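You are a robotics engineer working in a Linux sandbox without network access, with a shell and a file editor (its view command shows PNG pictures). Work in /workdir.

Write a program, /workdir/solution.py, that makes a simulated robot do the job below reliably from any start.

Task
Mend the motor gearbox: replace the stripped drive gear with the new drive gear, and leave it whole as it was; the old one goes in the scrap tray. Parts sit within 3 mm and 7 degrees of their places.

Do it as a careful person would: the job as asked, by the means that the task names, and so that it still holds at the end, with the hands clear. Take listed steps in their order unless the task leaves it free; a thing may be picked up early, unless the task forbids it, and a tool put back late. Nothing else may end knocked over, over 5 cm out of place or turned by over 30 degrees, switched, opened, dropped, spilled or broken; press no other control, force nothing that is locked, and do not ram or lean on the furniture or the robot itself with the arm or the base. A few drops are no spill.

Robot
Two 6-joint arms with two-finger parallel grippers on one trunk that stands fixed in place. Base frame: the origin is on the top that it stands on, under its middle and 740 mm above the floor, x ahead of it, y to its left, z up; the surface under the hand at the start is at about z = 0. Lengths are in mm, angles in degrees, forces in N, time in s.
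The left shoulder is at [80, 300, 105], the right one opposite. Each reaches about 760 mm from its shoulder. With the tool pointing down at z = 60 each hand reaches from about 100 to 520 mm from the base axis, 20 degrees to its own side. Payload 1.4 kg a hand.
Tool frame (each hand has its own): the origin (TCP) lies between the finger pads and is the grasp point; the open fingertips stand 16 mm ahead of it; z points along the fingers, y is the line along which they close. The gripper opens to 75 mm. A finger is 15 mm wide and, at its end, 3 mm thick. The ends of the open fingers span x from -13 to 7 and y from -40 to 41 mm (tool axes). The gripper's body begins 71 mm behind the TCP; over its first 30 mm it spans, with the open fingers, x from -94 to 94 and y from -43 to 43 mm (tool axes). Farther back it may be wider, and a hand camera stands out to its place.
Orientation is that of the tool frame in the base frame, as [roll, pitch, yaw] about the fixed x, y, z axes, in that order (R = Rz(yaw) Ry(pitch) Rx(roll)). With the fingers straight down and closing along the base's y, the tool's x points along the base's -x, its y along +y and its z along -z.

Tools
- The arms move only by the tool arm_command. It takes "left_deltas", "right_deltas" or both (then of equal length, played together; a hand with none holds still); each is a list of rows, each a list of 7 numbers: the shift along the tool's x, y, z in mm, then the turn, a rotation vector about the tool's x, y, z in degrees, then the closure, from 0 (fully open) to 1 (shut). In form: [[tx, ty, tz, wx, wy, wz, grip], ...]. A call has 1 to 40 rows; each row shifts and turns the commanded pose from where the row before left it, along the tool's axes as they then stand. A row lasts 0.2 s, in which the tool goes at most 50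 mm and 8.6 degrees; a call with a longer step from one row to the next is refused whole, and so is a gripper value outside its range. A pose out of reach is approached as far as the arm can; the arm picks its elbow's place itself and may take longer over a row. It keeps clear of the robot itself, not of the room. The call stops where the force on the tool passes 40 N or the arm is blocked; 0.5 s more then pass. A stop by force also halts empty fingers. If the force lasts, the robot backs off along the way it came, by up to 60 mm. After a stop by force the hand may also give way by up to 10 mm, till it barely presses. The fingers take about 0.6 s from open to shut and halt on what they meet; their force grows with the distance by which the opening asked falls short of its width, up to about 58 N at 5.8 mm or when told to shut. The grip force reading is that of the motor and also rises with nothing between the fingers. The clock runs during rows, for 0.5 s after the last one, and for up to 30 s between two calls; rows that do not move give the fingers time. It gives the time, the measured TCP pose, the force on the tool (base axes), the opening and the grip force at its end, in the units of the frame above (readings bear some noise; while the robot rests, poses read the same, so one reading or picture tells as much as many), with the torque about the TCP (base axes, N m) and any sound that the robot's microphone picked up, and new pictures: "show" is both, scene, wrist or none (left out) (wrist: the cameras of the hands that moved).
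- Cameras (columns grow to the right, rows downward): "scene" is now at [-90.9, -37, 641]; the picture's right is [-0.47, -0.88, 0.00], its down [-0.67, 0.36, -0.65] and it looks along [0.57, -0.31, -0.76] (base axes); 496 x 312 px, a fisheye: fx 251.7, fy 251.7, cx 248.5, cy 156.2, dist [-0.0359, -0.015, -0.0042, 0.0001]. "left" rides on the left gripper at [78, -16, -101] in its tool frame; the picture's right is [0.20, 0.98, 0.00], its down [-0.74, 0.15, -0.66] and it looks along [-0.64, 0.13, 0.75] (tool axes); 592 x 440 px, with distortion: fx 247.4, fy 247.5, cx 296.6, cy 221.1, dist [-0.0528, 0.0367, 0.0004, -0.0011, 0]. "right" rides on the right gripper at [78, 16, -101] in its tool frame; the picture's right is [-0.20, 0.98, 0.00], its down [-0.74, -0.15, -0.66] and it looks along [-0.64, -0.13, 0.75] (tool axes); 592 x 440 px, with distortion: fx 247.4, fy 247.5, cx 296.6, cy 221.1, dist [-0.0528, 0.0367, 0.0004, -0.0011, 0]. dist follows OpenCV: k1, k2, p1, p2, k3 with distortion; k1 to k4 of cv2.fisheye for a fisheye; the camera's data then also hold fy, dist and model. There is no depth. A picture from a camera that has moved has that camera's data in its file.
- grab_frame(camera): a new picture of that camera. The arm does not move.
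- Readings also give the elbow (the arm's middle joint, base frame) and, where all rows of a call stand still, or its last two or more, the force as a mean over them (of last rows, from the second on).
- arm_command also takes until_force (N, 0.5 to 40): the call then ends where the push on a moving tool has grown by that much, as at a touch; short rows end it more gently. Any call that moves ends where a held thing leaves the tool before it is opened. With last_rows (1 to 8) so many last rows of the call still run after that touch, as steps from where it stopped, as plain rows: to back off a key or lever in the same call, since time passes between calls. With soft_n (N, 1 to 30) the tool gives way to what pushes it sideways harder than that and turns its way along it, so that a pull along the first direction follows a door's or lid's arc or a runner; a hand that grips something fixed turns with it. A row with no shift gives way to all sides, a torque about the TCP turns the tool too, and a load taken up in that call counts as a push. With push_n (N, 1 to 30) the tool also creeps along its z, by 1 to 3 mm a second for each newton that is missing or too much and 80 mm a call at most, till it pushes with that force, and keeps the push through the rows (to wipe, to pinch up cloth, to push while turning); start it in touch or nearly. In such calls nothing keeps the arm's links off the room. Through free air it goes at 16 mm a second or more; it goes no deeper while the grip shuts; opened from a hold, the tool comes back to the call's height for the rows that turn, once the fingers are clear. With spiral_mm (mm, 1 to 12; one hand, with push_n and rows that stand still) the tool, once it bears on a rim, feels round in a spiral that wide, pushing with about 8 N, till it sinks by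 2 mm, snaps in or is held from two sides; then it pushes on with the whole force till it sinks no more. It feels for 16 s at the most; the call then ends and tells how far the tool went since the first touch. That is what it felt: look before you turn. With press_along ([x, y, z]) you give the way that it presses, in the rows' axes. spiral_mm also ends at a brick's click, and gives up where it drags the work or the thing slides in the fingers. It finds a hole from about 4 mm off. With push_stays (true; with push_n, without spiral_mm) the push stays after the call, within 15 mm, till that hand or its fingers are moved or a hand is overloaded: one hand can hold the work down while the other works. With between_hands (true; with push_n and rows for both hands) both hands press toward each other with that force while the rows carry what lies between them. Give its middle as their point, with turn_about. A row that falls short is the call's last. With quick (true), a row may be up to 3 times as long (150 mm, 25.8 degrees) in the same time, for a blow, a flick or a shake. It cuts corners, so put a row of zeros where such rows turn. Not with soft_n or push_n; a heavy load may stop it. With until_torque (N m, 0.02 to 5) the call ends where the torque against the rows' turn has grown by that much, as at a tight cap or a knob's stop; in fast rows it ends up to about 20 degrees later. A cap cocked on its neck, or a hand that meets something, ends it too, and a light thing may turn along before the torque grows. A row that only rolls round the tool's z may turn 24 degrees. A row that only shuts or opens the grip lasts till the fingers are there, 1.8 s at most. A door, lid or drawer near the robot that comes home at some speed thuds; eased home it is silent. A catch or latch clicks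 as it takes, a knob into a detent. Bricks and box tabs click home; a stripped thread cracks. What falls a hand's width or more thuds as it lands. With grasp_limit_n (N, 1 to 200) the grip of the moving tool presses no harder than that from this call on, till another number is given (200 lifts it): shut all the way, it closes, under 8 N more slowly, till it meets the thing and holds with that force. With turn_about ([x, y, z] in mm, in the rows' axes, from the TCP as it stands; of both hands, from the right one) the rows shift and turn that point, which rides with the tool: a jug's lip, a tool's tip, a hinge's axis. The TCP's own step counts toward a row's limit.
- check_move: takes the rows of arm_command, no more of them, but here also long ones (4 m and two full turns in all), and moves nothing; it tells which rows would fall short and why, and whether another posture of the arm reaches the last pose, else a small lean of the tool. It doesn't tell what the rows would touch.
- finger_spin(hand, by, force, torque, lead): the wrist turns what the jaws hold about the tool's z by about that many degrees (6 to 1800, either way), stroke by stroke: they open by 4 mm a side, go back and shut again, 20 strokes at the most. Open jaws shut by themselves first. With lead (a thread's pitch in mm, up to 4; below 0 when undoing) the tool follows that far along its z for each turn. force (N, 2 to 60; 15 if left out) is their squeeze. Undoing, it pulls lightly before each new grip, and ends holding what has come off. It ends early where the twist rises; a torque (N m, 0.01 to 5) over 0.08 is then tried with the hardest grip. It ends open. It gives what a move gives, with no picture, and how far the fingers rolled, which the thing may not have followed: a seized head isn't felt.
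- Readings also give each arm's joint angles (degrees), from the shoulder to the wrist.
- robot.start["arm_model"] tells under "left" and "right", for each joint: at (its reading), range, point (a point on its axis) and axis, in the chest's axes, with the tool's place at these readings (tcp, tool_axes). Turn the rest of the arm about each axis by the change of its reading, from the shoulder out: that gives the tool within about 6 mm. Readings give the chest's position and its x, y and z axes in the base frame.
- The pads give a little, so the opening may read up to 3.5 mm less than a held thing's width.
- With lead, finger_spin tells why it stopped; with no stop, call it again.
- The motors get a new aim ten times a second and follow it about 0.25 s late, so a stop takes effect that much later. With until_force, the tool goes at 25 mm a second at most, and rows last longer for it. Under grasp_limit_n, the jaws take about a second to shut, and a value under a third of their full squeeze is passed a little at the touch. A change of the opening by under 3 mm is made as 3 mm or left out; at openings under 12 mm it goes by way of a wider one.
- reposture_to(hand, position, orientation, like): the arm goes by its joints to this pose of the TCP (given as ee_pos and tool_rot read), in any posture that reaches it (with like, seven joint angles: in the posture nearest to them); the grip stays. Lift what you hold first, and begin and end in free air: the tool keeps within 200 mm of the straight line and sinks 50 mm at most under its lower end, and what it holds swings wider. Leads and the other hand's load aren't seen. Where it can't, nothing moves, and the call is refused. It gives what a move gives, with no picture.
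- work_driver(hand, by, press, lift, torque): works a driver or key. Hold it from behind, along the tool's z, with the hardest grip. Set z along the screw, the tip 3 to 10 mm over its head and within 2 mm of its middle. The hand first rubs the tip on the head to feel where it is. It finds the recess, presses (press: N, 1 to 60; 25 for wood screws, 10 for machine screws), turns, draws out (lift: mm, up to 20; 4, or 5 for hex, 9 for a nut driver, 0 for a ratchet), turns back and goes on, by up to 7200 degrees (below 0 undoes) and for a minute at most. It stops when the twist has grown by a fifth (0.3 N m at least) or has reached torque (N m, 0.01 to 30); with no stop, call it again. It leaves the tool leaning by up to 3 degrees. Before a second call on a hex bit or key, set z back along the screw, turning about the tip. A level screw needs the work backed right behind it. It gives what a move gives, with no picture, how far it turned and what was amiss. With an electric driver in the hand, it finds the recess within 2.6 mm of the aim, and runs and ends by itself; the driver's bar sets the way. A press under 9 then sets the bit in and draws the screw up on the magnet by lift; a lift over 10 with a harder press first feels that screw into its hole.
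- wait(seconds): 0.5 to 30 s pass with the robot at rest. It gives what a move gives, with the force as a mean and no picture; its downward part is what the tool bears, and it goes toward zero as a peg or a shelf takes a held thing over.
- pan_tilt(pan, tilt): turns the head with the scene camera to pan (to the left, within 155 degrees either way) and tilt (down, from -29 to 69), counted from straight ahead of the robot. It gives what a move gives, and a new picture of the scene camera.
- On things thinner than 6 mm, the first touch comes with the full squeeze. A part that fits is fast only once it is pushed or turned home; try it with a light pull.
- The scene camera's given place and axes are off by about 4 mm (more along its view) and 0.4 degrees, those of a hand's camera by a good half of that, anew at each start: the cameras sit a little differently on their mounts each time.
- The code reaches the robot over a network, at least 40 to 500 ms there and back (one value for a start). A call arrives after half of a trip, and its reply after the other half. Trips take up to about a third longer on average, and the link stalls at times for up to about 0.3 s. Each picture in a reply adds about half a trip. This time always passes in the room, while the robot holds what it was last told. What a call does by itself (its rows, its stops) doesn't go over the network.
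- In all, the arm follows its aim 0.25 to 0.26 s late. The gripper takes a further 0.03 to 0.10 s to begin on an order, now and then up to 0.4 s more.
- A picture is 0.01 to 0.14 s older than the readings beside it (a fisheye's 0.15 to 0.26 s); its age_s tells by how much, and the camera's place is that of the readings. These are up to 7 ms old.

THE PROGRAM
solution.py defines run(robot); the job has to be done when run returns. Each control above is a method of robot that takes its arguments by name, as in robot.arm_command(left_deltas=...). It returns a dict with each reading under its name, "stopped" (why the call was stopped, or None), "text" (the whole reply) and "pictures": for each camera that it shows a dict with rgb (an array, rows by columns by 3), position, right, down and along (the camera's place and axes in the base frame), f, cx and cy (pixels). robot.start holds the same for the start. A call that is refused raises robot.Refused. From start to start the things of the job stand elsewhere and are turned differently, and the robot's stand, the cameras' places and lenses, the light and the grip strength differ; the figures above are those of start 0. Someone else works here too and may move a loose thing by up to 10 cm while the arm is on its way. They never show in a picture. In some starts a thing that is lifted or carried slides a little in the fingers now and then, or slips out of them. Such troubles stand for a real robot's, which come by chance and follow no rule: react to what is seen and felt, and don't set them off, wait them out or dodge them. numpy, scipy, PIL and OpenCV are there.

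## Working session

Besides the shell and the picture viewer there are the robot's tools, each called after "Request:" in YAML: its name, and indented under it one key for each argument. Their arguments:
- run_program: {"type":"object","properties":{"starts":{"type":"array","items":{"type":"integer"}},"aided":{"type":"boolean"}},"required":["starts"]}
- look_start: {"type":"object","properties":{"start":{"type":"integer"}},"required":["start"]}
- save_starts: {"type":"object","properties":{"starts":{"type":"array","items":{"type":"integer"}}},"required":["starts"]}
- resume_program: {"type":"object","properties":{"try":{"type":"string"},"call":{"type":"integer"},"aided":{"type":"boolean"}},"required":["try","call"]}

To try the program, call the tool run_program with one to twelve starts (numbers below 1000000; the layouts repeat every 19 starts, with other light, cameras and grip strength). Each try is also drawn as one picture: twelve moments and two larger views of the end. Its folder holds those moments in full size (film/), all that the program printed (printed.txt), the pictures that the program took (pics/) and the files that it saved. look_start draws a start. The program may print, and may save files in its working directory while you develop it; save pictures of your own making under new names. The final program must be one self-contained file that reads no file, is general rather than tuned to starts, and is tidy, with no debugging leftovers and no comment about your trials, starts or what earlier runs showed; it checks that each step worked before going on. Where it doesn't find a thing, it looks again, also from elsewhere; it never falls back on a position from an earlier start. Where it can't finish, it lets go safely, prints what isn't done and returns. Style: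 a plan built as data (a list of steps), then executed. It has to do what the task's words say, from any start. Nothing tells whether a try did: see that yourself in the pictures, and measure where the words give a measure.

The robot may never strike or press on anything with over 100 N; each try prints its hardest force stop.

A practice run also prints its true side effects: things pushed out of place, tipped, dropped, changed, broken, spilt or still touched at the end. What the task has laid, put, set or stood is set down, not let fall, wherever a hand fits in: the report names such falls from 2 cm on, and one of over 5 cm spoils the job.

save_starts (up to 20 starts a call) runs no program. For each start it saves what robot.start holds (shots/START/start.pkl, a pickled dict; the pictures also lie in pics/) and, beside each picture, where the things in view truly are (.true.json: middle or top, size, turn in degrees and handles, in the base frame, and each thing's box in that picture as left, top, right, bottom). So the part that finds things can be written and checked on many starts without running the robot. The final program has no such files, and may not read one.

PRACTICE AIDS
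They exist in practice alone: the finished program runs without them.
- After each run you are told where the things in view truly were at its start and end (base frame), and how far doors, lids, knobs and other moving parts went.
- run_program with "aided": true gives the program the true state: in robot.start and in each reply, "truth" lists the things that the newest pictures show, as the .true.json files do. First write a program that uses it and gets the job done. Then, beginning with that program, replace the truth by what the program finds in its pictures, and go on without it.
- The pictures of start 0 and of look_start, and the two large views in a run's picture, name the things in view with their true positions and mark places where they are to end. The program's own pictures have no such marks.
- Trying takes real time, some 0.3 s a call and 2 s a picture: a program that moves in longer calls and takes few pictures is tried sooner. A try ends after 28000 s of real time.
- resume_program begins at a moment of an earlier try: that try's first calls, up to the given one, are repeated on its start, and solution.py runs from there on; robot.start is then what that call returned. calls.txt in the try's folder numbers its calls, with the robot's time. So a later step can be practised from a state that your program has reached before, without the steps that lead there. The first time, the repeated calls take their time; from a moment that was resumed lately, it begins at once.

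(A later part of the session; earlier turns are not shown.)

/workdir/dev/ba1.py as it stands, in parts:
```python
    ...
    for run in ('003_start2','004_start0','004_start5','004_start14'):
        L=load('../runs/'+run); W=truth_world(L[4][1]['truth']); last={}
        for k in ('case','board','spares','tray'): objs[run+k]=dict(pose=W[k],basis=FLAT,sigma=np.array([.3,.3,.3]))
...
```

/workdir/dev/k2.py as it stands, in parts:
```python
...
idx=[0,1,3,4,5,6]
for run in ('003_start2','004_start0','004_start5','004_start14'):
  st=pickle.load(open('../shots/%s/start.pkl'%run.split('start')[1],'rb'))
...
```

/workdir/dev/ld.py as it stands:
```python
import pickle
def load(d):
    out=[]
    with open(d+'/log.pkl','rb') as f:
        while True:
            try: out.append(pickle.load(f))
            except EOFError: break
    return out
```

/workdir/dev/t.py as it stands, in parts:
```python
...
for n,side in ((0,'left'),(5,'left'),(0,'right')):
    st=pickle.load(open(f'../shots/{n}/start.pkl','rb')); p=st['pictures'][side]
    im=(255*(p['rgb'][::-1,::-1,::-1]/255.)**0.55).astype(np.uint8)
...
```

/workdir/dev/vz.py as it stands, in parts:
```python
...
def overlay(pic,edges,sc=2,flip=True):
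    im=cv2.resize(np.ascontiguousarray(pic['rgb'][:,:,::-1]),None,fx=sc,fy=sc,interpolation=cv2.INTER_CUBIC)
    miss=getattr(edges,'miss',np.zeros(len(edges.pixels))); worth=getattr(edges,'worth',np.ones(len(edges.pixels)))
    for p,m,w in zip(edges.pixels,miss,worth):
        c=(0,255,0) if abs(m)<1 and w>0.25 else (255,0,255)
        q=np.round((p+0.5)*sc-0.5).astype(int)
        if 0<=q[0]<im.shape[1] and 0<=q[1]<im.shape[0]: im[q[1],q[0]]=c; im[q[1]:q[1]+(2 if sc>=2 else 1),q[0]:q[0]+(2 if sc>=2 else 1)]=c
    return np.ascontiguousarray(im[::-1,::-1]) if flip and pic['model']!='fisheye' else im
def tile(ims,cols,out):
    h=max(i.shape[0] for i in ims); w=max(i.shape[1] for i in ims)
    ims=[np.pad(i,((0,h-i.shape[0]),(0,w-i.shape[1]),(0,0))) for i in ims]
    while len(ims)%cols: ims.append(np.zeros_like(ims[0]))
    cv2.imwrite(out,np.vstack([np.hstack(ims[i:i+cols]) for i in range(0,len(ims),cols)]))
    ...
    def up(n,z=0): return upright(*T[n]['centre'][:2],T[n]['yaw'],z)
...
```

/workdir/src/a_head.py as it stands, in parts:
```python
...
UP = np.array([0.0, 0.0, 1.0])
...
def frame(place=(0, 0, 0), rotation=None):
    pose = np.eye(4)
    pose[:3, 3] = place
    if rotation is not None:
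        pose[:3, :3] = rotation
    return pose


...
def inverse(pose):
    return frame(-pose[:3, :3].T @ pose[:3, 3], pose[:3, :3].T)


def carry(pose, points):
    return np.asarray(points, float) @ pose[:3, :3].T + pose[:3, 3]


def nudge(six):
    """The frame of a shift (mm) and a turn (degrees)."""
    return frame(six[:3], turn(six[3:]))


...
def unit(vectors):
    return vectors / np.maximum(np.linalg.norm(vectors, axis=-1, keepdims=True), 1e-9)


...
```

View /tmp/a.png

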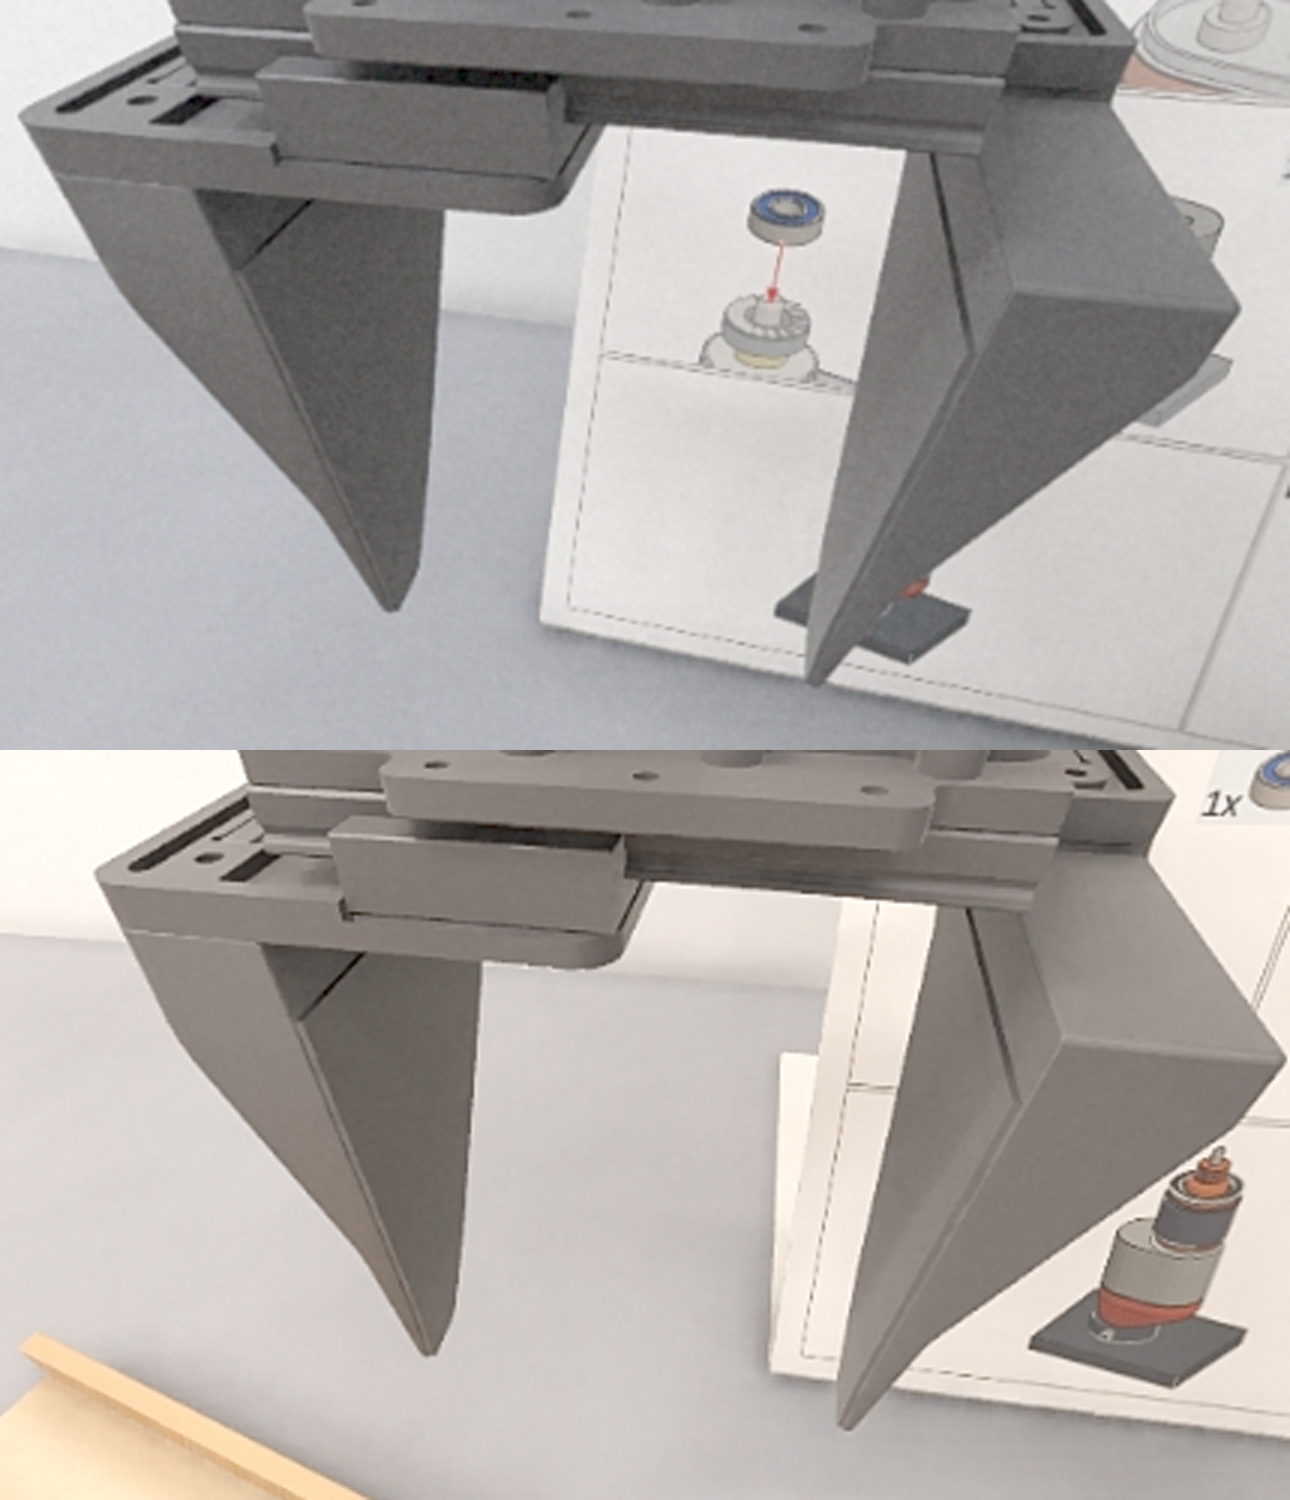

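```bash
cd /workdir; mkdir -p old; cp -r src old/src1; cp dev/vz.py dev/ba.py old/
cat > src/b_shape.py <<'E'
# ----------------------------------------------------------------------------- shapes

def tone(rgb):
    """Log brightness, warmth and greenness: their steps outlast a change of light."""
    log = np.log(np.asarray(rgb, np.float32) + 20)
    red, green, blue = log[..., 0], log[..., 1], log[..., 2]
    return np.stack([0.2 * red + 0.3 * green + 0.1 * blue, red - blue,
                     1.5 * (green - 0.5 * (red + blue))], axis=-1)


COLOURS = {  # a face that looks up, a face that looks sideways
    "table": ((132, 132, 138), (132, 132, 138)),
    "iron": ((85, 85, 92), (55, 56, 62)),
    "black": ((62, 62, 64), (35, 35, 37)),
    "blue": ((62, 64, 75), (45, 50, 62)),
    "orange": ((210, 95, 55), (175, 70, 38)),
    "copper": ((160, 72, 28), (140, 60, 20)),
    "zinc": ((170, 170, 168), (125, 125, 123)),
    "steel": ((165, 163, 160), (115, 110, 105)),
    "brass": ((190, 155, 70), (140, 110, 45)),
    "seal": ((45, 60, 115), (45, 60, 115)),
    "pine": ((205, 170, 115), (145, 115, 72)),
    "oak": ((190, 138, 88), (128, 80, 40)),
    "red": ((150, 28, 28), (120, 20, 20)),
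    "hole": ((45, 35, 28), (45, 35, 28)),
}
TONES = {name: tone(faces) for name, faces in COLOURS.items()}


class Solid:
    """An upright prism whose outline is a rectangle (half sides a, b) grown by r.

    `edges` names those worth looking for: t(op), f(oot), s(ides).
    """

    def __init__(self, colour, z0, z1, r, x=0.0, y=0.0, a=0.0, b=0.0, edges="tfs"):
        self.colour, self.edges = colour, edges
        self.z0, self.z1, self.r = z0, z1, r
        self.centre, self.half = np.array([x, y], float), np.array([a, b], float)
        angles = np.radians(np.arange(0, 360, 10 if r > 3 else 45))
        normals = np.c_[np.cos(angles), np.sin(angles), 0 * angles]
        reach = normals[:, :2] @ self.centre + np.abs(normals[:, :2]) @ self.half + r
        self.planes = np.vstack([[0, 0, 1, -z1], [0, 0, -1, z0], np.c_[normals, -reach]])
        self.middle = np.array([x, y, (z0 + z1) / 2])
        self.bound = np.hypot(np.hypot(a, b) + r, (z1 - z0) / 2) + 1
        self.rim = self.outline()

    def outline(self):
        """The middles and the runs of short pieces round the outline."""
        step = np.clip((self.r + self.half.max()) / 10, 1.0, 5.0)
        signs = np.array([(1, 1), (-1, 1), (-1, -1), (1, -1), (1, 1)])
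        knots = []
        for k in range(4):
            angles = np.linspace(k, k + 1, 2 + int(self.r * np.pi / 2 / step)) * np.pi / 2
            arc = signs[k] * self.half + self.r * np.c_[np.cos(angles), np.sin(angles)]
            side = (signs[k + 1] - signs[k]) * self.half
            count = int(np.ceil(np.linalg.norm(side) / step))
            knots += [*arc[:-1], *(arc[-1] + side * i / count for i in range(count))]
        runs = np.roll(knots, -1, axis=0) - knots
        return self.centre + knots + runs / 2, runs

    def samples(self, eye):
        """For each edge seen from `eye`, the middles and the runs of its pieces."""
        middles, runs = self.rim
        lines = [(np.c_[middles, np.full(len(runs), z)], np.c_[runs, np.zeros(len(runs))])
                 for kind, z in (("t", self.z1), ("f", self.z0)) if kind in self.edges]
        if "s" in self.edges:
            toward = middles - eye[:2]
            ahead = self.centre - eye[:2]
            aside = np.arctan2(toward @ (-ahead[1], ahead[0]), toward @ ahead)
            count = max(2, int((self.z1 - self.z0) / 2))
            run = UP * (self.z1 - self.z0) / count
            for widest in middles[[aside.argmin(), aside.argmax()]]:
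                lines.append((np.r_[widest, self.z0] + np.outer(np.arange(count) + 0.5, run),
                              np.tile(run, (count, 1))))
        return lines


def block(colour, z0, z1, length, width, bevel=0.5, **more):
    return Solid(colour, z0, z1, bevel, a=length / 2 - bevel, b=width / 2 - bevel, **more)


def patch(colour, z, r, **more):
    """A round mark or the mouth of a hole on a face that looks up."""
    return Solid(colour, z - 0.1, z + 0.02, r, **{"edges": "t", **more})


def entry(planes, eye, rays):
    """Where rays from `eye` enter a convex body (inf if never), and by which plane."""
    height = planes[:, :3] @ eye + planes[:, 3]
    slope = rays @ planes[:, :3].T
    slope[np.abs(slope) < 1e-9] = 1e-9
    at = -height / slope
    inward = np.where(slope < 0, at, -np.inf)
    first, last = inward.max(axis=1), np.where(slope > 0, at, np.inf).min(axis=1)
    return np.where((first < last) & (last > 0), first, np.inf), inward.argmax(axis=1)


E
cat > src/d_view.py <<'E'
# ----------------------------------------------------------------------------- pictures

class View:
    """One picture with its lens; `blinds` are convex bodies that hide what lies behind them."""

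    def __init__(self, picture, blinds=()):
        self.focal = np.array([picture["f"], picture["fy"]])
        self.centre = np.array([picture["cx"], picture["cy"]]) - 0.5
        self.dist = np.asarray(picture["dist"], float)
        self.fisheye = picture["model"] == "fisheye"
        self.blinds = list(blinds)
        rgb = np.asarray(picture["rgb"], np.float32)
        self.size = np.array(rgb.shape[1::-1])
        self.smooth = cv2.GaussianBlur(rgb, (0, 0), 0.6)
        self.tones = {}

    def tone(self, blur):
        if blur not in self.tones:
            self.tones[blur] = cv2.GaussianBlur(tone(self.smooth), (0, 0), blur)
        return self.tones[blur]

    def project(self, points):
        k = self.dist
        if self.fisheye:
            radius = np.maximum(np.hypot(points[..., 0], points[..., 1]), 1e-9)
            angle = np.arctan2(radius, points[..., 2])
            flat = points[..., :2] * (angle * np.polyval([*k[::-1], 1], angle ** 2) / radius)[..., None]
        else:
            x, y = (np.clip(points[..., i] / np.maximum(points[..., 2], 1.0), -2, 2) for i in (0, 1))
            r2 = x * x + y * y
            gain = 1 + r2 * (k[0] + r2 * (k[1] + r2 * k[4]))
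            flat = np.stack([x * gain + 2 * k[2] * x * y + k[3] * (r2 + 2 * x * x),
                             y * gain + 2 * k[3] * x * y + k[2] * (r2 + 2 * y * y)], axis=-1)
        return self.centre + self.focal * flat

    def inside(self, pixels, margin=5):
        return ((pixels > margin) & (pixels < self.size - 1 - margin)).all(axis=-1)

    @staticmethod
    def read(image, pixels):
        pixels = pixels.astype(np.float32)
        return cv2.remap(image, pixels[..., 0], pixels[..., 1], cv2.INTER_LINEAR,
                         borderMode=cv2.BORDER_REPLICATE)


def cast(rays, shapes, poses):
    """The distance and the tone of the first solid that each ray meets."""
    depth = np.full(len(rays), np.inf)
    tones = np.tile(TONES["table"][0], (len(rays), 1))
    for solids, pose in zip(shapes, poses):
        eye, local = inverse(pose)[:3, 3], rays @ pose[:3, :3]
        for solid in solids:
            toward = solid.middle - eye
            near = np.flatnonzero(local @ toward > np.sqrt(max(toward @ toward - solid.bound ** 2, 0)))
            if len(near):
                at, plane = entry(solid.planes, eye, local[near])
                nearer = at < depth[near]
                depth[near[nearer]] = at[nearer]
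                tones[near[nearer]] = TONES[solid.colour][np.minimum(plane[nearer], 1)]
    return depth, tones


class Edges:
    """Pieces of edge in the camera's frame, each with the step of tone expected across it."""

    def __init__(self, view, points, runs, steps, body, line):
        self.points, self.step, self.body, self.line = points, steps, body, line
        self.pixels = view.project(points)
        self.slopes = np.stack([view.project(points + axis) - self.pixels for axis in 0.1 * np.eye(3)],
                               axis=-1) / 0.1
        along = np.einsum("nij,nj->ni", self.slopes, runs)
        self.normal = unit(along[:, ::-1] * (-1, 1))
        self.length = np.linalg.norm(along, axis=1)

    def motion(self, twists):
        """Pixels moved for a unit of each parameter, given each body's (shift, turn) for it."""
        twist = twists[self.body]
        moved = twist[:, :, :3] + np.cross(twist[:, :, 3:], self.points[:, None])
        return self.slopes @ moved.transpose(0, 2, 1)

    def likeness(self, view, moves, gap, chosen=slice(None)):
        """How like the expected steps of tone those in the picture are, from -1 to 1."""
        image, pixels = view.tone(gap / 2), self.pixels[chosen] + moves
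        aside, step = gap * self.normal[chosen], self.step[chosen]
        seen = view.read(image, pixels + aside) - view.read(image, pixels - aside)
        return 2 * (seen * step).sum(-1) / ((seen ** 2).sum(-1) + (step ** 2).sum(-1) + 0.01)

    def match(self, view, spread):
        """For each piece, the offset along its normal to the likeliest edge, and its worth."""
        offsets = np.arange(-np.ceil(2.5 * spread) - 2, np.ceil(2.5 * spread) + 2.1, 0.5)
        line = self.pixels[:, None] + offsets[None, :, None] * self.normal[:, None]
        along = (self.normal[:, ::-1] * (1, -1))[:, None]
        profile = sum(view.read(view.smooth, line + s * along) for s in (-1, 0, 1)) / 3
        strength = np.linalg.norm(profile[:, 3:-1] - profile[:, 1:-3], axis=-1)
        before, peak, after = strength[:, :-2], strength[:, 1:-1], strength[:, 2:]
        tones = tone(profile)
        seen, step = tones[:, 6:] - tones[:, :-6], self.step[:, None]
        agree = (seen * step).sum(-1) / np.sqrt(((seen ** 2).sum(-1) + 0.003) * ((step ** 2).sum(-1) + 0.003))
        sure = np.clip(np.linalg.norm(step, axis=-1) / 0.3, 0, 1)
        worth = (1 - sure) * 0.6 + sure * np.clip(agree, 0, 1) ** 2
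        worth = worth * peak ** 2 / (peak ** 2 + 100) * ((peak >= before) & (peak > after))
        best = (worth * np.exp(-0.5 * (offsets[3:-3] / spread) ** 2)).argmax(axis=1)
        at = np.arange(len(best)), best
        bend = np.minimum(before[at] - 2 * peak[at] + after[at], -1e-6)
        return offsets[3:-3][best] + 0.25 * np.clip((before[at] - after[at]) / bend, -1, 1), worth[at]


def pieces(shapes, poses):
    """All pieces of edge of the shapes: their middles, runs, bodies and lines."""
    points, runs, owners = [], [], []
    for body, (solids, pose) in enumerate(zip(shapes, poses)):
        eye = inverse(pose)[:3, 3]
        for solid in solids:
            for middles, steps in solid.samples(eye):
                points.append(carry(pose, middles))
                runs.append(steps @ pose[:3, :3].T)
                owners.append(np.tile((body, len(owners)), (len(steps), 1)))
    return np.vstack(points), np.vstack(runs), *np.vstack(owners).T


def sight(view, shapes, poses):
    """The edges that the shapes would show at these poses in the camera's frame."""
    points, runs, body, line = pieces(shapes, poses)
    kept = np.flatnonzero((points[:, 2] > 20) & view.inside(view.project(points)))
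    rays, distance = unit(points[kept]), np.linalg.norm(points[kept], axis=1)
    clear = cast(rays, shapes, poses)[0] > distance - 1.2
    for planes in view.blinds:
        clear &= entry(planes, np.zeros(3), rays)[0] > distance
    kept, rays, distance = kept[clear], rays[clear], distance[clear]
    aside = unit(np.cross(rays, runs[kept])) * 1.3 / view.focal[0]
    (depth_a, tone_a), (depth_b, tone_b) = (cast(unit(rays + s * aside), shapes, poses) for s in (1, -1))
    clear = np.maximum(depth_a, depth_b) > distance - 3
    kept = kept[clear]
    edges = Edges(view, points[kept], runs[kept], (tone_a - tone_b)[clear], body[kept], line[kept])
    edges.kept = kept
    return edges


def twists_of(place, values):
    """Each body's motion in the camera's frame for a unit of each parameter."""
    backs = np.array([inverse(pose) for pose in place(values)])
    change = np.array([place(values + step) for step in 0.01 * np.eye(len(values))]) @ backs - np.eye(4)
    return change[:, :, (0, 1, 2, 2, 0, 1), (3, 3, 3, 1, 2, 0)].transpose(1, 0, 2) / 0.01


def search(view, see, place, mean, cov, rng):
    """The likeliest parameters within the whole doubt `cov`, by narrowing random trials."""
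    values, spread, weigh = mean, cov, np.linalg.inv(cov)
    edges = None
    for gap in (6, 6, 4, 4, 3, 2, 2):
        if edges is None:
            edges = see(place(values))
            weight = edges.length * np.clip(np.linalg.norm(edges.step, axis=1), 0, 0.5)
            if weight.sum() < 5:
                break
            chosen = rng.choice(len(weight), 250, p=weight / weight.sum())
            motion = edges.motion(twists_of(place, values))[chosen].reshape(-1, len(mean))
            seen = motion.T @ motion / len(chosen)
        if np.sqrt((seen * spread).sum()) < max(gap / 3, 1.5):
            continue
        trials = rng.standard_normal((1200, len(mean))) @ np.linalg.cholesky(spread).T
        trials[0] = 0
        moves = (trials @ motion.T).reshape(len(trials), -1, 2)
        off = values + trials - mean
        score = edges.likeness(view, moves, gap, chosen).mean(axis=1) - 0.003 * ((off @ weigh) * off).sum(axis=1)
        best = trials[np.argsort(-score)[:40]]
        step = best[:6].mean(axis=0)
        scatter = ((best - step) @ seen * (best - step)).sum(axis=1).mean()
        values, edges = values + step, None
        spread = np.linalg.inv(weigh + seen * 6 / max(scatter, 0.5 * gap ** 2))
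    return values


@dataclass
class Fit:
    values: np.ndarray
    cov: np.ndarray
    shown: np.ndarray  # for each body, the pixels of edge that it should show
    found: np.ndarray  # and the share of them that the picture bears out
    edges: Edges


def refine(view, see, place, mean, cov, values, spreads=(3, 2, 1.3, 1, 0.8)):
    """Settles the parameters on the picture's edges, as a Kalman update of (mean, cov)."""
    weigh, twists = np.linalg.inv(cov), twists_of(place, values)
    for spread in spreads:
        edges = see(place(values))
        if len(edges.body) < 10:
            return Fit(mean, cov, np.zeros(len(twists)), np.zeros(len(twists)), edges)
        offset, worth = edges.match(view, spread)
        slope = np.einsum("ni,nik->nk", edges.normal, edges.motion(twists))
        share = edges.length / (4 + np.bincount(edges.line, edges.length)[edges.line] / 12)
        change = np.zeros(len(values))
        for _ in range(4):
            miss = offset - slope @ change
            weight = share * worth / (1 + (miss / (0.7 * spread)) ** 2) ** 2 / 0.5 ** 2
            gain = weigh + slope.T @ (slope * weight[:, None])
            change = np.linalg.solve(gain, slope.T @ (weight * offset) + weigh @ (mean - values))
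        values = values + change
    edges.miss, edges.weight, edges.worth = miss, weight, worth
    clear = edges.length * np.clip(np.linalg.norm(edges.step, axis=1) / 0.3, 0.1, 1)
    shown = np.bincount(edges.body, clear, len(twists))
    found = np.bincount(edges.body, clear * (np.abs(miss) < 1.0) * (worth > 0.25), len(twists))
    return Fit(values, np.linalg.inv(gain), shown, found / np.maximum(shown, 1), edges)


E
cat > src/c_models.py <<'E'
SPINDLE, MOTOR = -13.0, 13.0
SHAPES = {
    "case": [block("iron", 0, 15, 132, 110, 1.5, edges="t"),
             Solid("iron", 15, 25, 26.3, x=SPINDLE, edges="f"),
             Solid("orange", 25, 52, 19, x=SPINDLE, edges=""),
             Solid("orange", 52, 61.6, 27.9, a=12.8, edges="ts")],
    "cover": [Solid("zinc", 0, 48, 28.2, a=12.7, edges="ts")],
    "coil": [Solid("black", 0, 5.4, 25.7), Solid("copper", 5.4, 9.4, 24, edges=""), Solid("blue", 9.4, 44.6, 26.6),
             Solid("copper", 44.6, 48, 24, edges=""), Solid("black", 48, 52, 25.7), patch("hole", 52, 19.3)],
    "armature": [Solid("copper", 100, 112, 15.2, edges="s"), Solid("copper", 112, 125.3, 10.8, edges="ts"),
                 Solid("steel", 125.3, 138, 3.9, edges="s")],
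    "board": [block("pine", 0, 8.7, 270, 230, edges="t"), block("oak", 8.7, 24, 270, 7.8, y=111.1)],
    "rest": [block("oak", 8.7, 64.5, 29.5, 29.5), patch("hole", 64.5, 5.5)],
    "spares": [block("pine", 0, 9, 90, 90, edges="t"), block("oak", 9, 25, 90, 7.4, y=41.3)],
    "gear": [Solid("steel", 0, 10, 21.0), patch("hole", 10, 5.0)],
    "tray": [block("red", 0, 28, 109.2, 109.2, 12, edges="t")],
}


E
cd dev; cat > fing.py <<'E'
from vz import *; import pickle
from scipy.optimize import least_squares
MN={s:frame((78,-16*k,-99.5),Rotation.from_euler('xyz',[-41.05,0,90-11.72*k],degrees=True).as_matrix()) for s,k in (('left',1),('right',-1))}
def outline(V,w):
    P=[];R=[];Ln=[];S=[]
    for j,s in enumerate((1,-1)):
        K=(V+(0,w/2,0))*(1,s,1)
        for i in range(len(K)-1):
            n=NS[i]; d=(K[i+1]-K[i])/n
            P.append(K[i]+np.outer(np.arange(n)+.5,d)); R.append(np.tile(d*s,(n,1))); Ln+= [j*10+i]*n
    return np.vstack(P),np.vstack(R),np.array(Ln)
V0=np.array([(-28,0,-45),(-8,0,0),(0,0,16),(7,0,16),(7,2.5,16),(7,6,-11.5),(7,19,-43.)]); NS=[16,8,3,2,10,14]
def mk(view,V,w):
    P,R,Ln=outline(V,w)
    return lambda poses:Edges(view,carry(poses[0],P),R@poses[0][:3,:3].T,np.tile([SG*0.5,0,0],(len(P),1)),0*Ln,Ln)
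SG=1
items=[]
for n in range(19):
    st=pickle.load(open(f'../shots/{n}/start.pkl','rb'))
    for side in ('left','right'): items.append(((n,side),st['pictures'][side],75.0))
for run,n in (('004_start0',0),('004_start5',5),('004_start14',14)):
    L=load('../runs/'+run)
    for i in (6,): items.append(((n,'left'),L[i][1]['pictures']['left'],L[i][1]['left_grip_width']))
views=[View(p) for _,p,_ in items]; rng=np.random.default_rng(0)
cov=np.diag([2.5,2.5,2.5,.25,.25,.25])**2
v=views[0]; place=lambda x:[inverse(MN['left']@nudge(x))]
sc=[]
for SG in (1,-1):
    f=refine(v,mk(v,V0,75),place,np.zeros(6),cov,search(v,mk(v,V0,75),place,np.zeros(6),cov,rng)); print(SG,f.found,f.values); sc.append(f.found[0])
SG=(1,-1)[np.argmax(sc)]
X={}
for (key,p,w),v in zip(items,views):
    if key in X: continue
    place=lambda x:[inverse(MN[key[1]]@nudge(x))]
    f=refine(v,mk(v,V0,w),place,np.zeros(6),cov,search(v,mk(v,V0,w),place,np.zeros(6),cov,rng)); X[key]=f.values
V=V0.copy(); keys=list(X)
sv=np.array([(3,.3,.01),(3,.3,3),(3,.3,.01),(.01,.01,.01),(.3,1,.3),(1,3,3),(1,3,.01)]).ravel()
for spread in (3,2,1.5,1,1,.8,.8):
    n=21+6*len(keys); H=np.zeros((n,n)); g=np.zeros(n); tot=cnt=0; Es=[]
    for (key,p,w),v in zip(items,views):
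        place=lambda x:[inverse(MN[key[1]]@nudge(x))]; x=X[key]
        e=mk(v,V,w)(place(x)); off,worth=e.match(v,spread); e.miss,e.worth=off,worth; Es.append(e)
        J=np.zeros((len(off),n)); k=21+6*keys.index(key)
        J[:,k:k+6]=np.einsum('ni,nik->nk',e.normal,e.motion(twists_of(place,x)))
        for j in range(21): J[:,j]=((mk(v,V+.01*np.eye(21)[j].reshape(7,3),w)(place(x)).pixels-e.pixels)*e.normal).sum(1)/.01
        wt=e.length/(4+np.bincount(e.line,e.length)[e.line]/12)*worth/(1+(off/(.9*spread))**2)**2/.3**2
        H+=J.T@(J*wt[:,None]); g+=J.T@(wt*off); tot+=(wt*off**2).sum(); cnt+=wt.sum()
    pw=1/np.r_[sv,np.tile([2.5,2.5,2.5,.25,.25,.25],len(keys))]**2
    d=np.linalg.solve(H+np.diag(pw),g-pw*np.r_[(V-V0).ravel(),np.concatenate([X[k] for k in keys])])
    V=V+d[:21].reshape(7,3)
    for i,k in enumerate(keys): X[k]=X[k]+d[21+6*i:27+6*i]
    print(spread,np.sqrt(tot/cnt))
print(V)
for side in ('left','right'):
    A=np.array([np.r_[MN[side][:3,:3]@X[k][:3],X[k][3:]] for k in keys if k[1]==side]); print(side,'mean',A.mean(0),'sd',A.std(0))
for k in keys:
    if k[0] in (0,2,5,14): print(k,X[k])
tile([overlay(items[i][1],Es[i],3)[270:870,500:1400] for i in (0,1,10,38)],2,'/tmp/a.png')
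E
export OMP_NUM_THREADS=1; time python fing.py
```

```text
1 [0.03] [ 4.48 -0.24 -0.63  0.01  0.11 -0.02]
-1 [0.52] [-3.2   3.4  -5.09 -0.08 -0.07 -0.11]
3 1.0724600289890733
2 0.512849902891195
1.5 0.20662069217962603
1 0.11305911820302349
1 0.10900824259369316
0.8 0.10343916158042869
0.8 0.10379194799094756
[[-57.92   2.77 -45.  ]
 [-15.93   0.02   2.16]
 [ -3.37  -0.01  16.  ]
 [  7.     0.    16.  ]
 [  7.56   2.6   16.17]
 [  7.79   7.4  -11.36]
 [  7.99  20.46 -43.  ]]
left mean [ 2.19 -0.37 -0.46  0.02 -0.04  0.03] sd [1.95 1.45 2.32 0.11 0.1  0.16]
right mean [ 1.65 -0.02 -0.1   0.01 -0.05 -0.02] sd [1.87 1.46 1.52 0.15 0.1  0.15]
(0, 'left') [-2.19 -1.01  1.43  0.07 -0.26  0.11]
(0, 'right') [-0.29  0.56 -1.06 -0.22 -0.22 -0.17]
(2, 'left') [-2.09 -0.53 -3.58 -0.03  0.05 -0.04]
(2, 'right') [-2.3  -1.22  1.65  0.01 -0.13 -0.04]
(5, 'left') [ 3.32 -1.39 -1.09  0.23  0.09  0.04]
(5, 'right') [ 1.3  -1.68 -2.77 -0.03 -0.1   0.05]
(14, 'left') [ 0.11 -1.57 -4.68  0.12 -0.17  0.2 ]
(14, 'right') [-1.52 -3.48 -2.3   0.11 -0.08 -0.03]
real	0m16.959s
user	0m15.306s
sys	0m2.856s
```

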